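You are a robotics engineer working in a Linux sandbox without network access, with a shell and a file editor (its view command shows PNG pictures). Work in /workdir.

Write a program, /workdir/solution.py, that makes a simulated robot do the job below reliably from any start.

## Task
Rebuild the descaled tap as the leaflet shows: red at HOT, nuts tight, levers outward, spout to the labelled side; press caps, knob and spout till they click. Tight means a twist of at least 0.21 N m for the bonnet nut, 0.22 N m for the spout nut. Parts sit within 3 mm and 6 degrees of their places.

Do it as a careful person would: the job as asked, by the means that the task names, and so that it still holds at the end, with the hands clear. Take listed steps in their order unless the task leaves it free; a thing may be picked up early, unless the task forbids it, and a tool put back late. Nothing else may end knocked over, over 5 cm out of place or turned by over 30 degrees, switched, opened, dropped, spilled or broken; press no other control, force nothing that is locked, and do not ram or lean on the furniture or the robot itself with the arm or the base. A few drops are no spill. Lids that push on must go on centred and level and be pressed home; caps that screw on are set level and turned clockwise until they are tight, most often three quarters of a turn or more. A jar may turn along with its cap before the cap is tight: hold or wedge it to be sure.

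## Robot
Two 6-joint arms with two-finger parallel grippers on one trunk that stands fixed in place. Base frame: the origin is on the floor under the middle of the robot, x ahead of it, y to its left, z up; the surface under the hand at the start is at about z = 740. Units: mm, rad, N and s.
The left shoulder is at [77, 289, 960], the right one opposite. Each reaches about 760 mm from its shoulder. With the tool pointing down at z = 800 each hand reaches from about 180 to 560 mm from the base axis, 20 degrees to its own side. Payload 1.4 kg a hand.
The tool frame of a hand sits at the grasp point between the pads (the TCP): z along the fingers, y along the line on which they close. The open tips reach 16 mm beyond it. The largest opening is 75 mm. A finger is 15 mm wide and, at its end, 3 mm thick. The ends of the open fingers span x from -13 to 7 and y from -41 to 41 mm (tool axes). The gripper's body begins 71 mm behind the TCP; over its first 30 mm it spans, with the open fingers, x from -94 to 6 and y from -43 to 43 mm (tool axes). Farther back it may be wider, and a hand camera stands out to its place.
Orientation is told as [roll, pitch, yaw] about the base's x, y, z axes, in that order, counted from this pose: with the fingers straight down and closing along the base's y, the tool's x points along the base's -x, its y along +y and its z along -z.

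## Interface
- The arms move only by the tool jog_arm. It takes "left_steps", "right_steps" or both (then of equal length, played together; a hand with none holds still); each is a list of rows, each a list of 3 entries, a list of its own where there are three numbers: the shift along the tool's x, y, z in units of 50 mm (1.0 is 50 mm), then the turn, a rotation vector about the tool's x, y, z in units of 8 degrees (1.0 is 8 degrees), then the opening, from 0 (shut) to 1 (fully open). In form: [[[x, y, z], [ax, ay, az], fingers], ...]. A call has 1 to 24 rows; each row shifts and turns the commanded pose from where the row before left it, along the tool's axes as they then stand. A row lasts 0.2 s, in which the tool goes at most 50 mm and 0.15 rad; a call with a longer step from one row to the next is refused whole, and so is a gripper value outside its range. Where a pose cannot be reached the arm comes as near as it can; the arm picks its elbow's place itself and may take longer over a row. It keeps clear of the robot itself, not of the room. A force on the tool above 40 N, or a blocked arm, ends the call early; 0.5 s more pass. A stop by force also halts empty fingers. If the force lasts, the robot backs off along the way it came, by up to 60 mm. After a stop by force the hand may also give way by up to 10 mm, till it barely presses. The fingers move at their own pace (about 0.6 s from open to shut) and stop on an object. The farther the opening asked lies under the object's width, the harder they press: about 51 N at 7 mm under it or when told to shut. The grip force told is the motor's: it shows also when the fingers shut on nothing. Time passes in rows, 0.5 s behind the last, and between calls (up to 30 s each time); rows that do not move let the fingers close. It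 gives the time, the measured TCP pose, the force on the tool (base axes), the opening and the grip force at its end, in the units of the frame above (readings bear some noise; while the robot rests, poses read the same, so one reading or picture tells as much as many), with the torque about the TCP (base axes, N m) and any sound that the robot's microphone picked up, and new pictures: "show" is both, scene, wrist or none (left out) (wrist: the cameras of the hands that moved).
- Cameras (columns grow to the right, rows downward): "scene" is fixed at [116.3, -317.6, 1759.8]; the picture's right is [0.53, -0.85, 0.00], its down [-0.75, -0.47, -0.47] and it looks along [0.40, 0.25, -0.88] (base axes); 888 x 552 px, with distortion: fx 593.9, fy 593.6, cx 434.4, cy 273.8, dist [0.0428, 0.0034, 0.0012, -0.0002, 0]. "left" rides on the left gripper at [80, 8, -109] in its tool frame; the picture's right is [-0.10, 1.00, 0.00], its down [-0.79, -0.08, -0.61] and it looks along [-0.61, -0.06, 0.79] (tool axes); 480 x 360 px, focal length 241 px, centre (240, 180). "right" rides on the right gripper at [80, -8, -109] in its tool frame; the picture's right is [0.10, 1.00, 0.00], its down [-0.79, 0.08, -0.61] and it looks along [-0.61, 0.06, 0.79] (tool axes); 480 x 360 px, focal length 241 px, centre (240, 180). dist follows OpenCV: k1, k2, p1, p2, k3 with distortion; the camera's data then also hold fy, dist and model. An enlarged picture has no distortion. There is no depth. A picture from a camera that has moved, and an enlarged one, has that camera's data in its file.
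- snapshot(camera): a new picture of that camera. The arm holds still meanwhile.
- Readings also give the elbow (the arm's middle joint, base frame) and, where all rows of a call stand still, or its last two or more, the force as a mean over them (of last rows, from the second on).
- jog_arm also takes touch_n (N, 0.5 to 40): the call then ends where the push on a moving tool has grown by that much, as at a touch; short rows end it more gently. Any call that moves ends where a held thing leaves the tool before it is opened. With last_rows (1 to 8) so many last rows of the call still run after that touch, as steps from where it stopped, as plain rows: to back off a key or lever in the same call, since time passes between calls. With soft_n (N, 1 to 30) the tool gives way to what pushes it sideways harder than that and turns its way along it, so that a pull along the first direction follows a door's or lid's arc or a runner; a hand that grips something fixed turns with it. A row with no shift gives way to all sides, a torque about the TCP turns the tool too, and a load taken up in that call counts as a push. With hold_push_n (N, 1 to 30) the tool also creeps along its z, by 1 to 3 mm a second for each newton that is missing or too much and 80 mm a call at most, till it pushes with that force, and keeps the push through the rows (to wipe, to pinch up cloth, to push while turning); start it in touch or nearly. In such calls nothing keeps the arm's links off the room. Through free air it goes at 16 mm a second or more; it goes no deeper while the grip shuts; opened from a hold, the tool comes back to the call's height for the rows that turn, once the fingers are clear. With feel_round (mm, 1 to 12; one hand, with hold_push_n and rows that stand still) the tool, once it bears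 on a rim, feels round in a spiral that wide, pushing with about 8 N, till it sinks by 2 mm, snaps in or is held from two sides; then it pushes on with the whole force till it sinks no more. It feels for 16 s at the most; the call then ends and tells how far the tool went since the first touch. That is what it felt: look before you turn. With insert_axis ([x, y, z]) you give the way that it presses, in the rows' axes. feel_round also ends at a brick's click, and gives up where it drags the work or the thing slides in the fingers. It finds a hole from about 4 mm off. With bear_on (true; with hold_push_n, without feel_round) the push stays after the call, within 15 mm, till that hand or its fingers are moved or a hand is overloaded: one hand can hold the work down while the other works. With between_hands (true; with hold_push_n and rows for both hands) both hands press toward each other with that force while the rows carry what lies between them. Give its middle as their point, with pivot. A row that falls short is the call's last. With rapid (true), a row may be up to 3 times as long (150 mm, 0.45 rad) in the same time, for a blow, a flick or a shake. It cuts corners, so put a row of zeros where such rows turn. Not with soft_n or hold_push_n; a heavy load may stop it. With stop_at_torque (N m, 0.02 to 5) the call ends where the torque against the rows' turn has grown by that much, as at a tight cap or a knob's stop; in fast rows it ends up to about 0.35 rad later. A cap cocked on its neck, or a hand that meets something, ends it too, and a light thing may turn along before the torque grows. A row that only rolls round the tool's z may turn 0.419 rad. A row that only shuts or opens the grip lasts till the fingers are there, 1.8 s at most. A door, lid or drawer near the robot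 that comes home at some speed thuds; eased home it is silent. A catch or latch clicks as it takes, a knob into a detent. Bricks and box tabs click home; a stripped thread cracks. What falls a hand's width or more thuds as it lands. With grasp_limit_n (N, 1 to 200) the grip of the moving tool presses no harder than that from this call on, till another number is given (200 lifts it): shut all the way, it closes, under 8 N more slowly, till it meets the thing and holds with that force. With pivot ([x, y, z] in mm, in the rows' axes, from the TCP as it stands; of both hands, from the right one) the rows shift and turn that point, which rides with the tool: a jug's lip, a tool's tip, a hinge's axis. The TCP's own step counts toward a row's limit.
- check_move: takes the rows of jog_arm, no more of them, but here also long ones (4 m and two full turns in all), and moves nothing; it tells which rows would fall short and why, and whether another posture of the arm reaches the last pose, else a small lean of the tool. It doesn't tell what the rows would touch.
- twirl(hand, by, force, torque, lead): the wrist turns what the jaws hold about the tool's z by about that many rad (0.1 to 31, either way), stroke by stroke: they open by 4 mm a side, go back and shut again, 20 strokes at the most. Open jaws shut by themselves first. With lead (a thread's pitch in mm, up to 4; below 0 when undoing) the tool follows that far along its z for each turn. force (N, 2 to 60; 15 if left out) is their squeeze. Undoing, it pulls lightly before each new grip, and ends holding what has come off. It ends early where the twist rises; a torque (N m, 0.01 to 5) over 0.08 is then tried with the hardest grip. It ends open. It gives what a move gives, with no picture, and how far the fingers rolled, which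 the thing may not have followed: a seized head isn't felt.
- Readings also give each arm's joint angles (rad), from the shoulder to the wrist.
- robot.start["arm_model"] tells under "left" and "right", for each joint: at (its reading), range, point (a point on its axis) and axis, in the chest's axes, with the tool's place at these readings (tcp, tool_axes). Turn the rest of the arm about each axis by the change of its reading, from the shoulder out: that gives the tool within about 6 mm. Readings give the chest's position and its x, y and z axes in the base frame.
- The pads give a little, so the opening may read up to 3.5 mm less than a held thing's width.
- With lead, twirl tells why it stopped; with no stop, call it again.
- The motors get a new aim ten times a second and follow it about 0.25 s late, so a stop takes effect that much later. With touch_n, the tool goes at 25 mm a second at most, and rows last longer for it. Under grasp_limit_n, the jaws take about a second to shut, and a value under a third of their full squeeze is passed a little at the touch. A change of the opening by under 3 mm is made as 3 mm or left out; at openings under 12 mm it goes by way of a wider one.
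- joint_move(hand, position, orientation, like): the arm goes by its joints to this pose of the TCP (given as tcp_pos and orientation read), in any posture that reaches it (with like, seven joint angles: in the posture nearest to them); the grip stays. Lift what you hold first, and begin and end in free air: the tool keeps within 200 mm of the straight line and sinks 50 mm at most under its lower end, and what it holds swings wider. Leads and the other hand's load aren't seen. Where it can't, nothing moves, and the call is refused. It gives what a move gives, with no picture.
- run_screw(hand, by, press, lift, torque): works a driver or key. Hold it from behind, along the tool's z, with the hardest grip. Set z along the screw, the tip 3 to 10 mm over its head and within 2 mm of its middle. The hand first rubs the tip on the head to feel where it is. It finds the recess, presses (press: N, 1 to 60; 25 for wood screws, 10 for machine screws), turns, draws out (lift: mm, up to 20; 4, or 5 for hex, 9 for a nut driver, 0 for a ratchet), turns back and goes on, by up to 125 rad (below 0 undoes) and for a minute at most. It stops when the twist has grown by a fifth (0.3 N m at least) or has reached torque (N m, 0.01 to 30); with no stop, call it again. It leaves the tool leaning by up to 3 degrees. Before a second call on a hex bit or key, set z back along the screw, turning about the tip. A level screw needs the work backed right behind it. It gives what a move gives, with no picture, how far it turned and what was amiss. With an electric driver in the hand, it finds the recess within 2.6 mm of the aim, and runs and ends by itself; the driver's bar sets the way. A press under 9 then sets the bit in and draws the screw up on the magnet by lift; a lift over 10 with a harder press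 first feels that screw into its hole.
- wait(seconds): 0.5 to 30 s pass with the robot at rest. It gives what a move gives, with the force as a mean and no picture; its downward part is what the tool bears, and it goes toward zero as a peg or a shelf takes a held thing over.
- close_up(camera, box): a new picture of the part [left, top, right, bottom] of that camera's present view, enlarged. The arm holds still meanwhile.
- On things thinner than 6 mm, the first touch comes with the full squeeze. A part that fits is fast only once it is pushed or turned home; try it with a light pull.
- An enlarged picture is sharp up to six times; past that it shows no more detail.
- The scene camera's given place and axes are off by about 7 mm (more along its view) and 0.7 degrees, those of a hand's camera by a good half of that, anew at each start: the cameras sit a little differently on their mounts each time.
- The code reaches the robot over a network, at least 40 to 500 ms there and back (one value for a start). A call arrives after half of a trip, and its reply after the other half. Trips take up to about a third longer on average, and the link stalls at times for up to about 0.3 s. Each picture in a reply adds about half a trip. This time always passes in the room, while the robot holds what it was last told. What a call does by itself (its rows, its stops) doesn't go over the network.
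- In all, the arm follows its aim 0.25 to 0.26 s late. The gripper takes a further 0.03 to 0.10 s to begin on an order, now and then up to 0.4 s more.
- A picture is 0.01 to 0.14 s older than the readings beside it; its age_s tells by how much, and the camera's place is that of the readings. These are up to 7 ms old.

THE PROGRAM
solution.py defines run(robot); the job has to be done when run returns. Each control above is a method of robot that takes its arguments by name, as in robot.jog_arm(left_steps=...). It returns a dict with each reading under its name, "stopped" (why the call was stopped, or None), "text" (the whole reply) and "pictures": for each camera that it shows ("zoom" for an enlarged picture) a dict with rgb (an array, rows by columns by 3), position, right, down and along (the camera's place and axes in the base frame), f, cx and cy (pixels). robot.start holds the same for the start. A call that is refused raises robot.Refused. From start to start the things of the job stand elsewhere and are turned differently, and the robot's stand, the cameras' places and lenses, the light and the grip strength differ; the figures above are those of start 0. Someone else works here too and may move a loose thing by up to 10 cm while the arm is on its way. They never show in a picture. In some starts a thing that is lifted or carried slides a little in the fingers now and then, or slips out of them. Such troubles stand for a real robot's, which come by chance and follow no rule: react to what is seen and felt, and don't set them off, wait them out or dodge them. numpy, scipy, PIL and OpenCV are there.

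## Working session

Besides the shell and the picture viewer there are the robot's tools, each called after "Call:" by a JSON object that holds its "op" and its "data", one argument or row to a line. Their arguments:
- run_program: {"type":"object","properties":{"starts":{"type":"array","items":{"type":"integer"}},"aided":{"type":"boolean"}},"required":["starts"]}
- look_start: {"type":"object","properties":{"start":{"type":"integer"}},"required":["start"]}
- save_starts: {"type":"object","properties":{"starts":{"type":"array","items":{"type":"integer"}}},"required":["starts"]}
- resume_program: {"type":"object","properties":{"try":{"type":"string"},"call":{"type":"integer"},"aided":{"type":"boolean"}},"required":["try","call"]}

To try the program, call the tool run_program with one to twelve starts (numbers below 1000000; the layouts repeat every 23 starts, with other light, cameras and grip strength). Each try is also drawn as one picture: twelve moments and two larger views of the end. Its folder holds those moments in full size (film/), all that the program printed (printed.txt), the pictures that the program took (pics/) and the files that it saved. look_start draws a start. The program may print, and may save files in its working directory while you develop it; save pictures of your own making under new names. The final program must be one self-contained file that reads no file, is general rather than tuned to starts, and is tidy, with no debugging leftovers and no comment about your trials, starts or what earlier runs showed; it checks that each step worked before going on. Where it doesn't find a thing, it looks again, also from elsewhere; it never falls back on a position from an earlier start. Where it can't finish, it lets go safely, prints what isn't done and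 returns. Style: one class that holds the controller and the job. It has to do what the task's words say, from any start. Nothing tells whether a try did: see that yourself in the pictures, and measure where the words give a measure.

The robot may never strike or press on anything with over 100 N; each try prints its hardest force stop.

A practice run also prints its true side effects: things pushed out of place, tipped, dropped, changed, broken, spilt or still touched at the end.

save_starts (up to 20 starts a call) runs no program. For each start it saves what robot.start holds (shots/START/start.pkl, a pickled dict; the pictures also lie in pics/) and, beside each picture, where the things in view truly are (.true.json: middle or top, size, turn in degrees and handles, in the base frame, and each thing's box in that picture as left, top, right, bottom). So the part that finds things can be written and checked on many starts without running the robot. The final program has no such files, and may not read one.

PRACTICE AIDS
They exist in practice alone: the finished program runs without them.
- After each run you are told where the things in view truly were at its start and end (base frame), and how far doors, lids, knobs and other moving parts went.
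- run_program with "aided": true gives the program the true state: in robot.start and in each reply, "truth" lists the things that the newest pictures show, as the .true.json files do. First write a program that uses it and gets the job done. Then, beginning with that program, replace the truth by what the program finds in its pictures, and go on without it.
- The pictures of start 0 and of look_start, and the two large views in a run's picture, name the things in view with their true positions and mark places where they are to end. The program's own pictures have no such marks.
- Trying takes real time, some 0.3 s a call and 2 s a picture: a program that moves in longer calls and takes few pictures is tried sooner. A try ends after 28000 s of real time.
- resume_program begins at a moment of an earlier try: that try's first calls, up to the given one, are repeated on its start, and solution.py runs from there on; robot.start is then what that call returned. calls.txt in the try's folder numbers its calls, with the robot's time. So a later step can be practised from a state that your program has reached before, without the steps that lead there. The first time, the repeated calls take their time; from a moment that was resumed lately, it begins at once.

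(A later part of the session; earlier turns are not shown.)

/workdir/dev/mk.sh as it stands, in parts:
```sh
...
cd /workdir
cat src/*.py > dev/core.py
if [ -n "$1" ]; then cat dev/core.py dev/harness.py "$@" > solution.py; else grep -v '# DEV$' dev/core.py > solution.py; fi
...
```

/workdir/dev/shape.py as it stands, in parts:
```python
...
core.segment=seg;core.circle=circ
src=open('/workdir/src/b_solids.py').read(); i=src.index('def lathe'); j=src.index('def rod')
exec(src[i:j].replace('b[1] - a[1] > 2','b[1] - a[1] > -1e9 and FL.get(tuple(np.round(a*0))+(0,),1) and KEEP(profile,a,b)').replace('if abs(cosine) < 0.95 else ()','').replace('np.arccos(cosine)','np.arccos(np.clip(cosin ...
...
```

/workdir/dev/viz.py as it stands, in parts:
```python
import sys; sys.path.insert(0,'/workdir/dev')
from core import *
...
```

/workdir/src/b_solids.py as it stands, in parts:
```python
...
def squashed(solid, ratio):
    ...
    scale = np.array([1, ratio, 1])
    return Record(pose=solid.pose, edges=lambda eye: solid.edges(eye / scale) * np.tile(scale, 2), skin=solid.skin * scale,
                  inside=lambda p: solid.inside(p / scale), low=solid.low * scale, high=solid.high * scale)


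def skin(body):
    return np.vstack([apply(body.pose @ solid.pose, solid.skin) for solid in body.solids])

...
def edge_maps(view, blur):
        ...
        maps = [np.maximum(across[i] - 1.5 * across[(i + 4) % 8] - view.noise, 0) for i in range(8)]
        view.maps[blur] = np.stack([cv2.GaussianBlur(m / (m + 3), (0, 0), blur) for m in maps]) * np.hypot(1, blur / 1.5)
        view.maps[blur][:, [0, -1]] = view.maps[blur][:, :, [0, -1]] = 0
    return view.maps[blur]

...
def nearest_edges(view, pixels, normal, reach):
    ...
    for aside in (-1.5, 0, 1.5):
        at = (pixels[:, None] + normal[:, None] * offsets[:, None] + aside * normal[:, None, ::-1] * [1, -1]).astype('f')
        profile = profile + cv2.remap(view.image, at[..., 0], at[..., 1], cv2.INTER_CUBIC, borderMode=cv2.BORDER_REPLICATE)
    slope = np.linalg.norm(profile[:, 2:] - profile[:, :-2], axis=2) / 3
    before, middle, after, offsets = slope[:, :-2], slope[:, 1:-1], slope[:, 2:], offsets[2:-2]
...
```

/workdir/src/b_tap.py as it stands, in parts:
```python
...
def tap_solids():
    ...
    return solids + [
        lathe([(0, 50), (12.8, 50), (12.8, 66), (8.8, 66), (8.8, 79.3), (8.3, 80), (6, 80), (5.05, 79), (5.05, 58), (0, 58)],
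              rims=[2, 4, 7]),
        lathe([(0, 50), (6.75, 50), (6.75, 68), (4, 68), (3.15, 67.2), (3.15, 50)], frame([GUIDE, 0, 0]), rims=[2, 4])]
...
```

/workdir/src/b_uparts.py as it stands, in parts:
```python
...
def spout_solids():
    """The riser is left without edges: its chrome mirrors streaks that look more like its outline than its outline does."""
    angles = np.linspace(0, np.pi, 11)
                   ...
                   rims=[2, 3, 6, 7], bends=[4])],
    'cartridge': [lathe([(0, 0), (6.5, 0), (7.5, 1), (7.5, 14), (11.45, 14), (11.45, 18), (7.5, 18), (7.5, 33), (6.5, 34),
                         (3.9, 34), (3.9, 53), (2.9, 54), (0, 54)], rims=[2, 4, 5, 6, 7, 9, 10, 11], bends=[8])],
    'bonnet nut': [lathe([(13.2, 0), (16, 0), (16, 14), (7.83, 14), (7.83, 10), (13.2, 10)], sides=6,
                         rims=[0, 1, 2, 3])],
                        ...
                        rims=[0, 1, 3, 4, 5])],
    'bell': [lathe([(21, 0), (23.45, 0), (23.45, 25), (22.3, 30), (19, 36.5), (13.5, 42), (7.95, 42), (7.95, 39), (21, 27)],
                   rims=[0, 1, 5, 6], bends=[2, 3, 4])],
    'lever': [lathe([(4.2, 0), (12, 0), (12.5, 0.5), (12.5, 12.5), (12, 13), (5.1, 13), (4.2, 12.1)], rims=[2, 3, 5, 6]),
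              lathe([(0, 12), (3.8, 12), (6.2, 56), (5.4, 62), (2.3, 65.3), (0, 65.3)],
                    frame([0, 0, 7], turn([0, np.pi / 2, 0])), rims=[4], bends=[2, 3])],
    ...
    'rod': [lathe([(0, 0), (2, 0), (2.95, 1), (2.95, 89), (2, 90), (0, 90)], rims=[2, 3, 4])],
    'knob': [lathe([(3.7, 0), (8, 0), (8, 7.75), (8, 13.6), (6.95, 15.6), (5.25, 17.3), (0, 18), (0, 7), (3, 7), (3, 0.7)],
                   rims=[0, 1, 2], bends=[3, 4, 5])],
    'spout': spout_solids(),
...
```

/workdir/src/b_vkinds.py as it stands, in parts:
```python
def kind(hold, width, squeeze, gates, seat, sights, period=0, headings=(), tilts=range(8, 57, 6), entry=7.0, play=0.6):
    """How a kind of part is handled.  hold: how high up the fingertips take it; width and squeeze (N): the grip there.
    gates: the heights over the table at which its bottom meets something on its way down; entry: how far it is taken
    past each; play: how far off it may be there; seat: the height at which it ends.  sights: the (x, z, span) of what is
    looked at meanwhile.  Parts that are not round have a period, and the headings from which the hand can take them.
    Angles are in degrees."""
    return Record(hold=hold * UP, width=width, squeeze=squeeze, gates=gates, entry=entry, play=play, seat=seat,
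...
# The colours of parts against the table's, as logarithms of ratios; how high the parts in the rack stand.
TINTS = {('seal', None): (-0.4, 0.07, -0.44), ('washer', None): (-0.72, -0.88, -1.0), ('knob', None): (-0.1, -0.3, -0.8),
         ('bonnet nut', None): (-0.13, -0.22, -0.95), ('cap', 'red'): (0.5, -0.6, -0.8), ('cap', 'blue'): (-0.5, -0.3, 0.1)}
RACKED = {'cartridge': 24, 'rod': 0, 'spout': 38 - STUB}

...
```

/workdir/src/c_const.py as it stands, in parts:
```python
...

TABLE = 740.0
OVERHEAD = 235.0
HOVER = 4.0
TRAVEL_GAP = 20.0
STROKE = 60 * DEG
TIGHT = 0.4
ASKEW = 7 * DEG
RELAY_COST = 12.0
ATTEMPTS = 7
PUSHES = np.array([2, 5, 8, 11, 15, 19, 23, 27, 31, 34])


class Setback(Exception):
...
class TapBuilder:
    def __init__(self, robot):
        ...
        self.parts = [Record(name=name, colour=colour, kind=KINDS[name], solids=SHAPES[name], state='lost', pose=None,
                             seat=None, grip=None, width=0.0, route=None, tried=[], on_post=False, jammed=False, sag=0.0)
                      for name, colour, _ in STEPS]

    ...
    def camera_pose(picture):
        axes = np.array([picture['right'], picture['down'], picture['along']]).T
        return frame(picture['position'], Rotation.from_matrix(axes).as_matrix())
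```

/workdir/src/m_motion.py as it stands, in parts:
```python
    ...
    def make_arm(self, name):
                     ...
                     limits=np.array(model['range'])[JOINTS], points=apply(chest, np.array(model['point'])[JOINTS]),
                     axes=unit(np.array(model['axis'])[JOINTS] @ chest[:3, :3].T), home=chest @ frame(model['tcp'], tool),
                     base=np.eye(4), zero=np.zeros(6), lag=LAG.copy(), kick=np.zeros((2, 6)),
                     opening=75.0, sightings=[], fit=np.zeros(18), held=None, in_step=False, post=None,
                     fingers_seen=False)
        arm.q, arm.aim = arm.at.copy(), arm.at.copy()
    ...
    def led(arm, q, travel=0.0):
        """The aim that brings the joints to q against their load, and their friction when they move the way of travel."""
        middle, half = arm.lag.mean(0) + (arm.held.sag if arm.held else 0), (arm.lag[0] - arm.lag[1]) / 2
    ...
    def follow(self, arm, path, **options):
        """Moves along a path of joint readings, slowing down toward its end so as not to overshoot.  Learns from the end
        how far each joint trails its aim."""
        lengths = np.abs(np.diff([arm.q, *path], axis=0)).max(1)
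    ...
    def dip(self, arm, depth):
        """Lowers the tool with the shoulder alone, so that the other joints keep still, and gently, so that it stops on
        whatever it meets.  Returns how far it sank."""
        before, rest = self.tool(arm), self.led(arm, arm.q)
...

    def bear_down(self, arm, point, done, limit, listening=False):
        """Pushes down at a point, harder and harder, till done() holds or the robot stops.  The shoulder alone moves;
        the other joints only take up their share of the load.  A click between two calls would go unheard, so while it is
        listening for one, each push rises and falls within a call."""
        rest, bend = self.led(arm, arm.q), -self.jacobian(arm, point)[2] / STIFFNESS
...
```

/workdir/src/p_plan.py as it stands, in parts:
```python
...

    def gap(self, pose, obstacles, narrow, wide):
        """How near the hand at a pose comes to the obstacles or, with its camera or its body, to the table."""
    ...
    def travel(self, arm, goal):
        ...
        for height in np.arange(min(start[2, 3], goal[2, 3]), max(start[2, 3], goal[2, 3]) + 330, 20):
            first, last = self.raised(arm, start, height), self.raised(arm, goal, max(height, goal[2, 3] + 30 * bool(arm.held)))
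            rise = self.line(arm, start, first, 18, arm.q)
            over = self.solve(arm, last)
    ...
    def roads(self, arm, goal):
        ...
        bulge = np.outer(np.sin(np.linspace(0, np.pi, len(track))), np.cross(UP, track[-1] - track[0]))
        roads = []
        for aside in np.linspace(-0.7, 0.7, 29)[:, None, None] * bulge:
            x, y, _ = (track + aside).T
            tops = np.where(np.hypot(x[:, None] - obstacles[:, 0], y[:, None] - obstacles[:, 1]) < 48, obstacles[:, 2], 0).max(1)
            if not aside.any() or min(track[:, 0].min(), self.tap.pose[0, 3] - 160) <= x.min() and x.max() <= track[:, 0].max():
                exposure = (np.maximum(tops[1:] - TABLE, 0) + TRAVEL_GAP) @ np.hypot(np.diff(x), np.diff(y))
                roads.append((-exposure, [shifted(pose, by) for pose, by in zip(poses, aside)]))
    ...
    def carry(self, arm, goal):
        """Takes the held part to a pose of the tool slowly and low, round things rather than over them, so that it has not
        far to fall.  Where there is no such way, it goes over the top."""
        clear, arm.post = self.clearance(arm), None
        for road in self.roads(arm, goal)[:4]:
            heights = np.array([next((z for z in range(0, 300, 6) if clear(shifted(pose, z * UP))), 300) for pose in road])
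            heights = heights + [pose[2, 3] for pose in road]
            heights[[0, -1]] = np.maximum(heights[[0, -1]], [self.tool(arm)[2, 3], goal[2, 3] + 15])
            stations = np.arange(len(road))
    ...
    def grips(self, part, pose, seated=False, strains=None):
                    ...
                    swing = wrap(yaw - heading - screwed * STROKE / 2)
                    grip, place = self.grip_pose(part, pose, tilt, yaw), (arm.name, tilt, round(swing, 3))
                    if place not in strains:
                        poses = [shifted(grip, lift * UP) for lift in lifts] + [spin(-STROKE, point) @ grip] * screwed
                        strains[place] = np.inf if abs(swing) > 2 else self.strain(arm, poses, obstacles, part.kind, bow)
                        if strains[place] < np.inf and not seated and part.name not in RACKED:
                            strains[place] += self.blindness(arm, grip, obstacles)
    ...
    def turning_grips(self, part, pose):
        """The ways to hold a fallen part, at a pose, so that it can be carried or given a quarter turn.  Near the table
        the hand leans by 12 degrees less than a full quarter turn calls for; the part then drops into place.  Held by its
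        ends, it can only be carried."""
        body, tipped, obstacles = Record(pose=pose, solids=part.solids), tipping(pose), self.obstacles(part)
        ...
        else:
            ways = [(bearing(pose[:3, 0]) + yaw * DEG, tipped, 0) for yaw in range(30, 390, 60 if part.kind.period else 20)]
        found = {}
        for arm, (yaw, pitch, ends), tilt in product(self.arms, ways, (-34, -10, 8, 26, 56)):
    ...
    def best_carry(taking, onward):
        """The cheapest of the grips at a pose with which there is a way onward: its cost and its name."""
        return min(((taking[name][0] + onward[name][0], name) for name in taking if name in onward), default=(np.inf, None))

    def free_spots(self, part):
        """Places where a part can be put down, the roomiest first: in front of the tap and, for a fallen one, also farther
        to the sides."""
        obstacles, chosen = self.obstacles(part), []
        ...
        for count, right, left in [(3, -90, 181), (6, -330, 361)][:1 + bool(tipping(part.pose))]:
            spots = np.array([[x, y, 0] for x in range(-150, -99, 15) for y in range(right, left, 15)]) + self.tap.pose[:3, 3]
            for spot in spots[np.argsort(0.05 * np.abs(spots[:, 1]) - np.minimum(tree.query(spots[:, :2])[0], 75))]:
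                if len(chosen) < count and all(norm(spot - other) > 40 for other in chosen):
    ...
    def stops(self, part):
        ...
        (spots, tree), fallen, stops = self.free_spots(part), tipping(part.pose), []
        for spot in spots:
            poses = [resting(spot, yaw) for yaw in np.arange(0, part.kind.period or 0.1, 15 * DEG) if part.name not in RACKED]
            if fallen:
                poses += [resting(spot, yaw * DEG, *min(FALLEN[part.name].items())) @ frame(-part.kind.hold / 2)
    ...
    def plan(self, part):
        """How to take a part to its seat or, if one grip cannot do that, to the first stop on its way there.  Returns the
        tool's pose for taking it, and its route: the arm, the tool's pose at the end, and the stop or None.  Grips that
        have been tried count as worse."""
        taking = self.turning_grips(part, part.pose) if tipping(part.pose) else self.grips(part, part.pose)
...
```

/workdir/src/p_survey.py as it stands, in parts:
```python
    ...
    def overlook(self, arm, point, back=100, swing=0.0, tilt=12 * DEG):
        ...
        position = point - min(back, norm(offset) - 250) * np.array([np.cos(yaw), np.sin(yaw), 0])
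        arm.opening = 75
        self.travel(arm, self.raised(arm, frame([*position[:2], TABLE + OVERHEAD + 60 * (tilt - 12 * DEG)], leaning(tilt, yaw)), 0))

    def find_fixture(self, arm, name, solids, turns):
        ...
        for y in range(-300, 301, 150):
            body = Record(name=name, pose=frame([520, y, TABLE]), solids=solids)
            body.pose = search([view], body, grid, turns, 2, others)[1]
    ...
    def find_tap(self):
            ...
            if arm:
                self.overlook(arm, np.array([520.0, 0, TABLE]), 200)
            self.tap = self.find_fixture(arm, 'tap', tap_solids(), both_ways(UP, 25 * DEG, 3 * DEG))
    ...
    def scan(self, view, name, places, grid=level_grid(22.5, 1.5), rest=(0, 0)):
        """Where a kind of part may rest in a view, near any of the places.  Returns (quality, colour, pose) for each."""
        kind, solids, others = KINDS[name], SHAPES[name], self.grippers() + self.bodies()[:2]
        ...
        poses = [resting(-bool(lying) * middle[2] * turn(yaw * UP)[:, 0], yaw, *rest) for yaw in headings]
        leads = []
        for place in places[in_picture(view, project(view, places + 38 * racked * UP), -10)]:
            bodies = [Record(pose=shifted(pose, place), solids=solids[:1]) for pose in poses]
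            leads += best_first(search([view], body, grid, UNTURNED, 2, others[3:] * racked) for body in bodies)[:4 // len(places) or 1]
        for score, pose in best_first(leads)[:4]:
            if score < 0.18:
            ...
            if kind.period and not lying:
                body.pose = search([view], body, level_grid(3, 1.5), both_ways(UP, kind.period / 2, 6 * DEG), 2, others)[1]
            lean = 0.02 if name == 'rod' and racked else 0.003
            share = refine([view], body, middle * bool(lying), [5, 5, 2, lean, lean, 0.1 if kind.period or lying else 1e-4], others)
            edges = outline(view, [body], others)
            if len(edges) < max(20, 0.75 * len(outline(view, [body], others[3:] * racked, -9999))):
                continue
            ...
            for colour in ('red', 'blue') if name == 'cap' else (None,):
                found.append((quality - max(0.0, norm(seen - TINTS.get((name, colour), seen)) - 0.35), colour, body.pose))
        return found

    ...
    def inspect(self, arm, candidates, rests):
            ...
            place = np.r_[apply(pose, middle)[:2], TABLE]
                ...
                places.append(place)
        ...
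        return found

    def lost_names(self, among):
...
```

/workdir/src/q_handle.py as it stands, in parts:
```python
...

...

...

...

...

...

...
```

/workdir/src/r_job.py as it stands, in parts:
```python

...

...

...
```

```bash
cd /workdir && cp -r src /tmp/src_before_tidy && python3 - <<'E'
import sys,re,glob; sys.path.insert(0,'/workdir/dev')
from ed import *
# Record(pose=X, solids=Y) -> placed(Y, X)
def split_args(s):
    out=[];d=0;cur=''
    for c in s:
        if c in '([{': d+=1
        if c in ')]}': d-=1
        if c==',' and d==0: out.append(cur.strip()); cur=''
        else: cur+=c
    return out+[cur.strip()]
n=0
for f in glob.glob('src/*.py'):
    s=open(f).read(); i=0
    while (i:=s.find('Record(',i))>=0:
        j=i+7; d=1
        while d: d+= s[j] in '([{'; d-= s[j] in ')]}'; j+=1
        a=split_args(s[i+7:j-1]); keys=[x.split('=')[0] for x in a]
        if keys==['pose','solids']:
            p,so=a[0][5:],a[1][7:]; new='placed(%s)'%so if p=='np.eye(4)' else 'placed(%s, %s)'%(so,p); s=s[:i]+new+s[j:]; n+=1
        elif keys==['solids']: s=s[:i]+'placed(%s)'%a[0][7:]+s[j:]; n+=1
        i+=6
    open(f,'w').write(s)
print(n)
sub('src/b_solids.py','''def skin(body):
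''','''def placed(solids, pose=np.eye(4)):
    """A body, which is a list of solids at a pose."""
    return Record(pose=pose, solids=solids)


def skin(body):
''')
sub('src/b_solids.py','''    return Record(pose=solid.pose, edges=lambda eye: solid.edges(eye / scale) * np.tile(scale, 2), skin=solid.skin * scale,
                  inside=lambda p: solid.inside(p / scale), low=solid.low * scale, high=solid.high * scale)''',
'''    return Record(pose=solid.pose, skin=solid.skin * scale, low=solid.low * scale, high=solid.high * scale,
                  edges=lambda eye: solid.edges(eye / scale) * np.tile(scale, 2),
                  inside=lambda p: solid.inside(p / scale))''')
sub('src/b_solids.py','''        view.maps[blur] = np.stack([cv2.GaussianBlur(m / (m + 3), (0, 0), blur) for m in maps]) * np.hypot(1, blur / 1.5)
        view.maps[blur][:, [0, -1]] = view.maps[blur][:, :, [0, -1]] = 0
''','''        maps = np.stack([cv2.GaussianBlur(m / (m + 3), (0, 0), blur) for m in maps]) * np.hypot(1, blur / 1.5)
        maps[:, [0, -1]] = maps[:, :, [0, -1]] = 0
        view.maps[blur] = maps
''')
sub('src/b_solids.py','''        at = (pixels[:, None] + normal[:, None] * offsets[:, None] + aside * normal[:, None, ::-1] * [1, -1]).astype('f')
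        profile = profile + cv2.remap(view.image, at[..., 0], at[..., 1], cv2.INTER_CUBIC, borderMode=cv2.BORDER_REPLICATE)
''','''        at = pixels[:, None] + normal[:, None] * offsets[:, None] + aside * normal[:, None, ::-1] * [1, -1]
        columns, rows = at[..., 0].astype('f'), at[..., 1].astype('f')
        profile = profile + cv2.remap(view.image, columns, rows, cv2.INTER_CUBIC, borderMode=cv2.BORDER_REPLICATE)
''')
sub('src/b_tap.py','''(5.05, 79), (5.05, 58), (0, 58)],
              rims=[2, 4, 7]),''','''(5.05, 79), (5.05, 58),
               (0, 58)], rims=[2, 4, 7]),''')
sub('src/b_uparts.py','''"""The riser is left without edges: its chrome mirrors streaks that look more like its outline than its outline does."""''','''"""The riser is left without edges: the streaks that its chrome mirrors would be taken for them."""''')
sub('src/b_uparts.py','''(7.5, 18), (7.5, 33), (6.5, 34),
                         (3.9, 34), (3.9, 53), (2.9, 54), (0, 54)], rims=[2, 4, 5, 6, 7, 9, 10, 11], bends=[8])],''','''(7.5, 18), (7.5, 33),
                         (6.5, 34), (3.9, 34), (3.9, 53), (2.9, 54), (0, 54)],
                        rims=[2, 4, 5, 6, 7, 9, 10, 11], bends=[8])],''')
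sub('src/b_uparts.py','''(7.95, 39), (21, 27)],
                   rims=''','''(7.95, 39),
                    (21, 27)], rims=''')
sub('src/b_uparts.py','''(4.2, 12.1)], rims=[2, 3, 5, 6]),''','''(4.2, 12.1)],
                    rims=[2, 3, 5, 6]),''')
sub('src/b_uparts.py','''(3, 7), (3, 0.7)],
                   rims=''','''(3, 7),
                    (3, 0.7)], rims=''')
sub('src/b_vkinds.py','''    """How a kind of part is handled.  hold: how high up the fingertips take it; width and squeeze (N): the grip there.
    gates: the heights over the table at which its bottom meets something on its way down; entry: how far it is taken
    past each; play: how far off it may be there; seat: the height at which it ends.  sights: the (x, z, span) of what is
    looked at meanwhile.  Parts that are not round have a period, and the headings from which the hand can take them.
    Angles are in degrees."""''','''    """How a kind of part is handled, with angles in degrees.

    hold: how high up the fingertips take it.  width, squeeze (N): the grip there.
    gates: the heights over the table at which its bottom meets something on its way down.
    entry: how far it is taken past a gate.  play: how far off it may be there.  seat: the height at which it ends.
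    sights: the (x, z, span) of what is looked at meanwhile.
    period, headings: for a part that is not round, its symmetry and the sides from which the hand can take it.
    """''')
sub('src/b_vkinds.py','''TINTS = {('seal', None): (-0.4, 0.07, -0.44), ('washer', None): (-0.72, -0.88, -1.0), ('knob', None): (-0.1, -0.3, -0.8),
         ('bonnet nut', None): (-0.13, -0.22, -0.95), ('cap', 'red'): (0.5, -0.6, -0.8), ('cap', 'blue'): (-0.5, -0.3, 0.1)}''',
'''TINTS = {('seal', None): (-0.4, 0.07, -0.44), ('washer', None): (-0.72, -0.88, -1.0),
         ('knob', None): (-0.1, -0.3, -0.8), ('bonnet nut', None): (-0.13, -0.22, -0.95),
         ('cap', 'red'): (0.5, -0.6, -0.8), ('cap', 'blue'): (-0.5, -0.3, 0.1)}''')
sub('src/c_const.py','''                             seat=None, grip=None, width=0.0, route=None, tried=[], on_post=False, jammed=False, sag=0.0)
                      for name, colour, _ in STEPS]''','''                             seat=None, grip=None, width=0.0, route=None, tried=[], on_post=False, jammed=False,
                             sag=0.0) for name, colour, _ in STEPS]''')
sub('src/c_const.py','''TABLE = 740.0
OVERHEAD = 235.0
HOVER = 4.0
TRAVEL_GAP = 20.0
STROKE = 60 * DEG
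TIGHT = 0.4
ASKEW = 7 * DEG
RELAY_COST = 12.0
ATTEMPTS = 7
PUSHES = np.array([2, 5, 8, 11, 15, 19, 23, 27, 31, 34])
''','''TABLE = 740.0
WORK_MIDDLE = np.array([520.0, 0.0, TABLE])     # round which the tap and the rack are looked for
OVERHEAD = 235.0                                # the hand's height over the table while it surveys it
HOVER = 4.0                                     # a part's height over a gate while it is lined up
TRAVEL_GAP = 20.0                               # what a travelling hand keeps between itself and everything else
STROKE = 60 * DEG                               # how far a nut is turned with one grip
TIGHT = 0.4                                     # the twist beyond the wrist's friction that ends a nut's turning (N m)
ASKEW = 7 * DEG                                 # the lean from which on a part is not pressed in its middle
RELAY_COST = 12.0                               # how awkward a grip may be before a stop on the table is better
ATTEMPTS = 7
PUSHES = np.array([2, 5, 8, 11, 15, 19, 23, 27, 31, 34])     # N
''')
sub('src/c_const.py','''        return frame(picture['position'], Rotation.from_matrix(axes).as_matrix())
''','''        return frame(picture['position'], Rotation.from_matrix(axes).as_matrix())
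''')
sub('src/p_survey.py',"pose=frame([520, y, TABLE])","pose=frame(WORK_MIDDLE + y * LEFT)")
sub('src/p_survey.py',"np.array([520.0, 0, TABLE])","WORK_MIDDLE")
sub('src/m_motion.py','''                     axes=unit(np.array(model['axis'])[JOINTS] @ chest[:3, :3].T), home=chest @ frame(model['tcp'], tool),
                     base=np.eye(4), zero=np.zeros(6), lag=LAG.copy(), kick=np.zeros((2, 6)),
                     opening=75.0, sightings=[], fit=np.zeros(18), held=None, in_step=False, post=None,
                     fingers_seen=False)''','''                     axes=unit(np.array(model['axis'])[JOINTS] @ chest[:3, :3].T),
                     home=chest @ frame(model['tcp'], tool), base=np.eye(4), zero=np.zeros(6), lag=LAG.copy(),
                     kick=np.zeros((2, 6)), opening=75.0, sightings=[], fit=np.zeros(18), held=None, in_step=False,
                     post=None, fingers_seen=False)''')
sub('src/m_motion.py','''"""The aim that brings the joints to q against their load, and their friction when they move the way of travel."""''','''"""The aim that brings the joints to q against their load, and against their friction on the way of travel."""''')
sub('src/m_motion.py','''so as not to overshoot.  Learns from the end
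        how far''','''so as not to overshoot.  Learns from the
        end how far''')
sub('src/m_motion.py','''        the other joints only take up their share of the load.  A click between two calls would go unheard, so while it is
        listening for one, each push rises and falls within a call."""''','''        the other joints only take up their share of the load.  A click between two calls would go unheard, so while
        it is listening for one, each push rises and falls within a call."""''')
sub('src/m_motion.py','''[2, 3]


    def bear_down''','''[2, 3]

    def bear_down''')
for f in 'm_motion','n_see':
    s=open('src/%s.py'%f).read(); open('src/%s.py'%f,'w').write('\n'+s.lstrip('\n'))
sub('src/p_plan.py','''    def gap(self, pose, obstacles, narrow, wide):''','''    @staticmethod
    def gap(pose, obstacles, narrow, wide):''')
sub('src/p_plan.py','''            first, last = self.raised(arm, start, height), self.raised(arm, goal, max(height, goal[2, 3] + 30 * bool(arm.held)))
''','''            first = self.raised(arm, start, height)
            last = self.raised(arm, goal, max(height, goal[2, 3] + 30 * bool(arm.held)))
''')
sub('src/p_plan.py','''        roads = []
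        for aside''','''        front, back, roads = min(track[:, 0].min(), self.tap.pose[0, 3] - 160), track[:, 0].max(), []
        for aside''')
sub('src/p_plan.py','''            tops = np.where(np.hypot(x[:, None] - obstacles[:, 0], y[:, None] - obstacles[:, 1]) < 48, obstacles[:, 2], 0).max(1)
            if not aside.any() or min(track[:, 0].min(), self.tap.pose[0, 3] - 160) <= x.min() and x.max() <= track[:, 0].max():
''','''            beneath = np.hypot(x[:, None] - obstacles[:, 0], y[:, None] - obstacles[:, 1]) < 48
            tops = np.where(beneath, obstacles[:, 2], 0).max(1)
            if not aside.any() or front <= x.min() and x.max() <= back:
''')
sub('src/p_plan.py','''so that it has not
        far to fall.''','''so that it
        has not far to fall.''')
sub('src/p_plan.py','''            heights = np.array([next((z for z in range(0, 300, 6) if clear(shifted(pose, z * UP))), 300) for pose in road])
            heights = heights + [pose[2, 3] for pose in road]
''','''            rises = [next((z for z in range(0, 300, 6) if clear(shifted(pose, z * UP))), 300) for pose in road]
            heights = np.array([pose[2, 3] for pose in road]) + rises
''')
sub('src/p_plan.py','''                    grip, place = self.grip_pose(part, pose, tilt, yaw), (arm.name, tilt, round(swing, 3))
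                    if place not in strains:
                        poses = [shifted(grip, lift * UP) for lift in lifts] + [spin(-STROKE, point) @ grip] * screwed
                        strains[place] = np.inf if abs(swing) > 2 else self.strain(arm, poses, obstacles, part.kind, bow)
''','''                    if abs(swing) > 2:
                        continue
                    grip, place = self.grip_pose(part, pose, tilt, yaw), (arm.name, tilt, round(swing, 3))
                    if place not in strains:
                        poses = [shifted(grip, lift * UP) for lift in lifts] + [spin(-STROKE, point) @ grip] * screwed
                        strains[place] = self.strain(arm, poses, obstacles, part.kind, bow)
''')
sub('src/p_plan.py','''        """The ways to hold a fallen part, at a pose, so that it can be carried or given a quarter turn.  Near the table
        the hand leans by 12 degrees less than a full quarter turn calls for; the part then drops into place.  Held by its
        ends, it can only be carried."""''','''        """The ways to hold a fallen part, at a pose, so that it can be carried or given a quarter turn.  Near the table
        the hand leans by 12 degrees less than a full quarter turn calls for; the part then drops into place.  Held by
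        its ends, it can only be carried."""''')
sub('src/p_plan.py','''            ways = [(bearing(pose[:3, 0]) + yaw * DEG, tipped, 0) for yaw in range(30, 390, 60 if part.kind.period else 20)]
''','''            yaws = np.arange(30, 390, 60 if part.kind.period else 20) * DEG
            ways = [(bearing(pose[:3, 0]) + yaw, tipped, 0) for yaw in yaws]
''')
sub('src/p_plan.py','''        return min(((taking[name][0] + onward[name][0], name) for name in taking if name in onward), default=(np.inf, None))
''','''        costs = [(taking[name][0] + onward[name][0], name) for name in taking if name in onward]
        return min(costs, default=(np.inf, None))
''')
sub('src/p_plan.py','''for a fallen one, also farther
        to the sides."""''','''for a fallen one, also
        farther to the sides."""''')
sub('src/p_plan.py','''            spots = np.array([[x, y, 0] for x in range(-150, -99, 15) for y in range(right, left, 15)]) + self.tap.pose[:3, 3]
''','''            spots = self.tap.pose[:3, 3] + list(product(range(-150, -99, 15), range(right, left, 15), [0]))
''')
sub('src/p_plan.py','''            poses = [resting(spot, yaw) for yaw in np.arange(0, part.kind.period or 0.1, 15 * DEG) if part.name not in RACKED]
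''','''            poses = [resting(spot, yaw) for yaw in yaws]
''')
sub('src/p_plan.py','''        for spot in spots:
            poses = [resting''','''        yaws = () if part.name in RACKED else np.arange(0, part.kind.period or 0.1, 15 * DEG)
        for spot in spots:
            poses = [resting''')
sub('src/p_plan.py','''to the first stop on its way there.  Returns the
        tool's pose for taking it, and its route: the arm, the tool's pose at the end, and the stop or None.  Grips that
        have been tried count as worse."""''','''to the first stop on its way there.
        Returns the tool's pose for taking it, and its route: the arm, the tool's pose at the end, and the stop or None.
        Grips that have been tried count as worse."""''')
sub('src/p_survey.py','''        arm.opening = 75
        self.travel(arm, self.raised(arm, frame([*position[:2], TABLE + OVERHEAD + 60 * (tilt - 12 * DEG)], leaning(tilt, yaw)), 0))
''','''        position[2], arm.opening = TABLE + OVERHEAD + 60 * (tilt - 12 * DEG), 75
        self.travel(arm, self.raised(arm, frame(position, leaning(tilt, yaw)), 0))
''')
sub('src/p_survey.py','''"""Where a kind of part may rest in a view, near any of the places.  Returns (quality, colour, pose) for each."""''','''"""Where a kind of part may rest in a view, near any of the places, as a list of (quality, colour, pose)."""''')
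sub('src/p_survey.py','''            leads += best_first(search([view], body, grid, UNTURNED, 2, others[3:] * racked) for body in bodies)[:4 // len(places) or 1]
''','''            ranked = best_first(search([view], body, grid, UNTURNED, 2, rack) for body in bodies)
            leads += ranked[:4 // len(places) or 1]
''')
sub('src/p_survey.py','''        leads = []
        for place in places''','''        rack, leads = [self.rack] if racked else [], []
        for place in places''')
sub('src/p_survey.py',"outline(view, [body], others[3:] * racked, -9999)","outline(view, [body], rack, -9999)")
sub('src/p_survey.py','''                body.pose = search([view], body, level_grid(3, 1.5), both_ways(UP, kind.period / 2, 6 * DEG), 2, others)[1]
            lean = 0.02 if name == 'rod' and racked else 0.003
            share = refine([view], body, middle * bool(lying), [5, 5, 2, lean, lean, 0.1 if kind.period or lying else 1e-4], others)
''','''                turns = both_ways(UP, kind.period / 2, 6 * DEG)
                body.pose = search([view], body, level_grid(3, 1.5), turns, 2, others)[1]
            lean, yaw = 0.02 if name == 'rod' else 0.003, 0.1 if kind.period or lying else 1e-4
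            share = refine([view], body, middle * bool(lying), [5, 5, 2, lean, lean, yaw], others)
''')
sub('src/p_survey.py','''                found.append((quality - max(0.0, norm(seen - TINTS.get((name, colour), seen)) - 0.35), colour, body.pose))
''','''                off_colour = max(0.0, norm(seen - TINTS.get((name, colour), seen)) - 0.35)
                found.append((quality - off_colour, colour, body.pose))
''')
sub('src/p_survey.py','''            if quality > 1.0 and len(places) < 3 and all(norm(place - other) > 15 for other in places) and self.is_free(name, pose):
''','''            new = all(norm(place - other) > 15 for other in places)
            if quality > 1.0 and len(places) < 3 and new and self.is_free(name, pose):
''')
sub('src/p_survey.py','''                found += [(*entry, name) for rest in rests[name] for entry in self.scan(view, name, place[None], level_grid(12, 0.75), rest)]
''','''                found += [(*entry, name) for rest in rests[name]
                          for entry in self.scan(view, name, place[None], level_grid(12, 0.75), rest)]
''')
sub('src/p_survey.py','''        spout = self.parts[-1]
        spout.pose, others = self.rack.pose @ frame(RACKED['spout'] * UP, turn(2 * DEG * LEFT)), self.surroundings(spout)
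''','''        spout, sag = self.parts[-1], turn(2 * DEG * LEFT)
        spout.pose, others = self.rack.pose @ frame(RACKED['spout'] * UP, sag), self.surroundings(spout)
''')
sub('src/p_survey.py',"turn(bearing(spout.pose[:3, 0]) * UP) @ turn(2 * DEG * LEFT))","turn(bearing(spout.pose[:3, 0]) * UP) @ sag)")
redef('src/q_handle.py','surroundings','''
    def surroundings(self, part):
        """What may hide a standing part.  The rack is taken as a little lower, lest it seem to hide what it holds."""
        return self.grippers() + [placed(body.solids, shifted(body.pose, -5 * UP)) if body is self.rack else body
                                  for body in self.bodies(part)]
''')
sub('src/q_handle.py','''of where it was.  Tall parts
        are seen''','''of where it was.
        Tall parts are seen''')
sub('src/q_handle.py','''            grid = shifts(*(both_ways(axis, limit, max(0.5, limit / 16)) for axis, limit in zip(tool[:3, :3].T, (reach, 2, reach))))
''','''            limits = zip(tool[:3, :3].T, (reach, 2, reach))
            grid = shifts(*(both_ways(axis, limit, max(0.5, limit / 16)) for axis, limit in limits))
''')
sub('src/q_handle.py','''at which it is thought to
        be.''','''at which it is thought
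        to be.''')
sub('src/q_handle.py','''        yaw = bearing(at - arm.points[0])
        self.travel(arm, self.raised(arm, frame(at - 10 * unit((at - arm.points[0]) * [1, 1, 0]) + 125 * UP, leaning(20 * DEG, yaw)), 0))
''','''        outward = unit((at - arm.points[0]) * [1, 1, 0])
        over = frame(at - 10 * outward + 125 * UP, leaning(20 * DEG, bearing(outward)))
        self.travel(arm, self.raised(arm, over, 0))
''')
sub('src/q_handle.py','''                self.expect(self.follow(arm, self.lines(arm, [shifted(tool, max(8, -step[2]) * UP), shifted(tool, UP)], 4)))
''','''                from_above = [shifted(tool, max(8, -step[2]) * UP), shifted(tool, UP)]
                self.expect(self.follow(arm, self.lines(arm, from_above, 4)))
''')
sub('src/q_handle.py','''"""Presses the held part, which is on its post, into its seat.  The spout is only lowered: it is not in line yet."""''','''"""Presses the held part down its post into its seat.  The spout is only lowered: it is not in line yet."""''')
sub('src/q_handle.py','''would wedge, so it is
        only pressed''','''would wedge, so it
        is only pressed''')
sub('src/q_handle.py','''A part that is down and
        has had''','''A part that is
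        down and has had''')
sub('src/q_handle.py','''    def carrying(self, arm, pose, grip):''','''    @staticmethod
    def carrying(arm, pose, grip):''')
sub('src/q_swing.py','''"""How to nudge a part's handle toward its place by shutting the fingers: the arm, the tool's pose, the opening."""''','''"""How to nudge a part's handle toward its place by shutting the fingers: the arm, its pose and its opening."""''')
sub('src/q_swing.py','''                        options.append((cost + swing ** 2 + (abs(aside) != 90) + (tilt / (30 * DEG) - 1) ** 2, arm, pose))
''','''                        cost += swing ** 2 + (abs(aside) != 90) + (tilt / (30 * DEG) - 1) ** 2
                        options.append((cost, arm, pose))
''')
sub('src/r_job.py','''    # ------------------------------------------------------------------------------------------------------------ the job''','''    # --------------------------------------------------------------------------------------------------------- the job''')
sub('src/r_job.py','''"""Of the loose parts of a kind, the one that is easiest to take to a seat; None if there is none to be found."""''','''"""Of the loose parts of a kind, the one that is easiest to take to a seat; None if none can be found."""''')
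sub('src/r_job.py','''        part = min(parts, key=lambda part: (np.inf if tipping(part.pose) else self.best_carry(self.grips(part, part.pose), seating)[0],
                                            part.pose[0, 3]))
        part.seat = seat
        return part
''','''
        def effort(part):
            return np.inf if tipping(part.pose) else self.best_carry(self.grips(part, part.pose), seating)[0]

        chosen = min(parts, key=lambda part: (effort(part), part.pose[0, 3]))
        chosen.seat = seat
        return chosen
''')
sub('src/r_job.py','''"""After a setback: gets the hands clear, and finds out where the part is.  Afresh, it is not kept in the hand."""''','''"""After a setback, gets the hands clear and finds out where the part is.  Afresh, it is not kept in hand."""''')
sub('src/r_job.py','''                part.pose, part.solids, part.state, arm.held = self.tool(arm) @ part.grip, SHAPES[part.name], 'lost', None
''','''                part.pose, part.solids = self.tool(arm) @ part.grip, SHAPES[part.name]
                part.state, arm.held = 'lost', None
''')
sub('src/r_job.py','''            part.on_post = self.sight_placed(self.right, part, 60) or part.name == 'washer' and self.sight_washer(self.right, part)
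''','''            part.on_post = (self.sight_placed(self.right, part, 60)
                            or part.name == 'washer' and self.sight_washer(self.right, part))
''')
sub('src/q_handle.py',"        moved, _, share = max(fits, key=lambda fit: fit[2])\n        view.pose = inverse(moved) @ view.pose\n        self.note('register', [view], fixed, others, share)  # DEV","        view.pose = inverse(max(fits, key=lambda fit: fit[2])[0]) @ view.pose\n        self.note('register', [view], fixed, others, max(fit[2] for fit in fits))  # DEV")
E
dev/mk.sh; awk 'length>120{print FNR": "$0}' solution.py; grep -n 'placed(' solution.py | grep -v sight_placed | head -40 | cut -c1-130; grep -n '\\$' solution.py
```

```text
22
230:def placed(solids, pose=np.eye(4)):
430:        trial = placed(body.solids, frame(body.pose[:3, 3], turn(vector) @ body.pose[:3, :3]))
912:        return [placed(fingers(arm.width), self.tool(arm)) for arm in self.arms]
1007:        load = skin(placed(arm.held.solids, arm.held.grip))[::3] if arm.held else FINGERTIP[None]
1034:        load = skin(placed(arm.held.solids, arm.held.grip))
1107:        bow = skin(placed(part.solids[2:], pose)) if part.name == 'spout' else np.zeros((1, 3))
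1147:        body, tipped, obstacles = placed(part.solids, pose), tipping(pose), self.obstacles(part)
1223:                if tree.query(skin(placed(part.solids, pose))[:, :2])[0].min() > 15:
1330:        middle, span = self.extent(placed(solids))
1335:            bodies = [placed(solids[:1], shifted(pose, place)) for pose in poses]
1341:            body = placed(solids, pose)
1365:        points = skin(placed(SHAPES[name][:1], pose))
1379:            middle, span = self.extent(placed(SHAPES[name][:1]))
1463:        points = skin(placed(body.solids))
1481:        body = placed(part.solids[:1] if part.name == 'spout' else part.solids, part.pose)
1493:            bow = placed(spout.solids[2:], spout.pose)
1501:        return self.grippers() + [placed(body.solids, shifted(body.pose, -5 * UP)) if body is self.rack else body
1563:        return views, [placed(fingers(eye.width), eye.seen) for eye in self.arms] + self.bodies(part)
1647:        bow = placed(spout.solids[2:], frame(foot, turn((bearing(arm.seen[:3, 1]) + np.pi / 2) * UP)))
1649:                                   [placed(fingers(arm.width), arm.seen)])
1717:        points = np.vstack([skin(placed(part.solids, grip @ part.grip)), apply(grip, TIP_CORNERS) - 1.5 * UP])
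1752:        points = skin(placed(part.solids[:1], part.pose))
1011:            return min(points[:, 2].min() - TABLE, tree.query(points, distance_upper_bound=50)[0].min()) > TRAVEL_GAP \
1743:            if all(self.gap(shifted(pose, by), obstacles, 0, 0) > 2 for by in [*way, *(shares * pull), *(way + pull)]) \
```

```bash
cd /workdir && python3 - <<'E'
import sys; sys.path.insert(0,'/workdir/dev')
from ed import *
sub('src/p_plan.py','''            return min(points[:, 2].min() - TABLE, tree.query(points, distance_upper_bound=50)[0].min()) > TRAVEL_GAP \\
                and self.gap(pose, obstacles, 0, max(arm.width, arm.opening)) > TRAVEL_GAP
''','''            room = min(points[:, 2].min() - TABLE, tree.query(points, distance_upper_bound=50)[0].min())
            return room > TRAVEL_GAP and self.gap(pose, obstacles, 0, max(arm.width, arm.opening)) > TRAVEL_GAP
''')
sub('src/q_handle.py','''            if all(self.gap(shifted(pose, by), obstacles, 0, 0) > 2 for by in [*way, *(shares * pull), *(way + pull)]) \\
                    and self.solve(arm, shifted(pose, 8 * UP)) is not None:
                return arm, pose, pull, out
''','''            gaps = (self.gap(shifted(pose, by), obstacles, 0, 0) for by in [*way, *(shares * pull), *(way + pull)])
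            if self.solve(arm, shifted(pose, 8 * UP)) is not None and all(gap > 2 for gap in gaps):
                return arm, pose, pull, out
''')
E
dev/mk.sh && cp solution.py /tmp/final_candidate.py && dev/mk.sh exp/lib.py exp/full.py && python3 - <<'E'
import sys; sys.path.insert(0,'/workdir/dev')
from viz import *
b=offline('/workdir/runs/057_start92/ck_cal.pkl')
for name,colour,post in STEPS[::3]:
    t=time.time(); p=b.choose(name,colour,b.seat(name,post)); r=b.plan(p); print(name,p.tried,r[1][2] is not None,round(time.time()-t,1))
p=b.parts[3]; print(len(b.stops(p)), b.free_spots(p)[0])
E
rm -rf runs/050* runs/053* runs/054*
```

```text
ring [('right', 20, 0)] False 4.9
seal [('right', 14, 0)] False 3.7
cartridge [('left', 32, 0)] False 4.0
bonnet nut [('left', 38, 0)] True 6.4
bell [('right', 14, 0)] False 3.7
cap [('right', 26, 0)] False 2.5
knob [('right', 26, 0)] False 2.5
3 [array([352.42,   5.73, 740.  ]), array([352.42, -39.27, 740.  ]), array([352.42,  50.73, 740.  ])]
```

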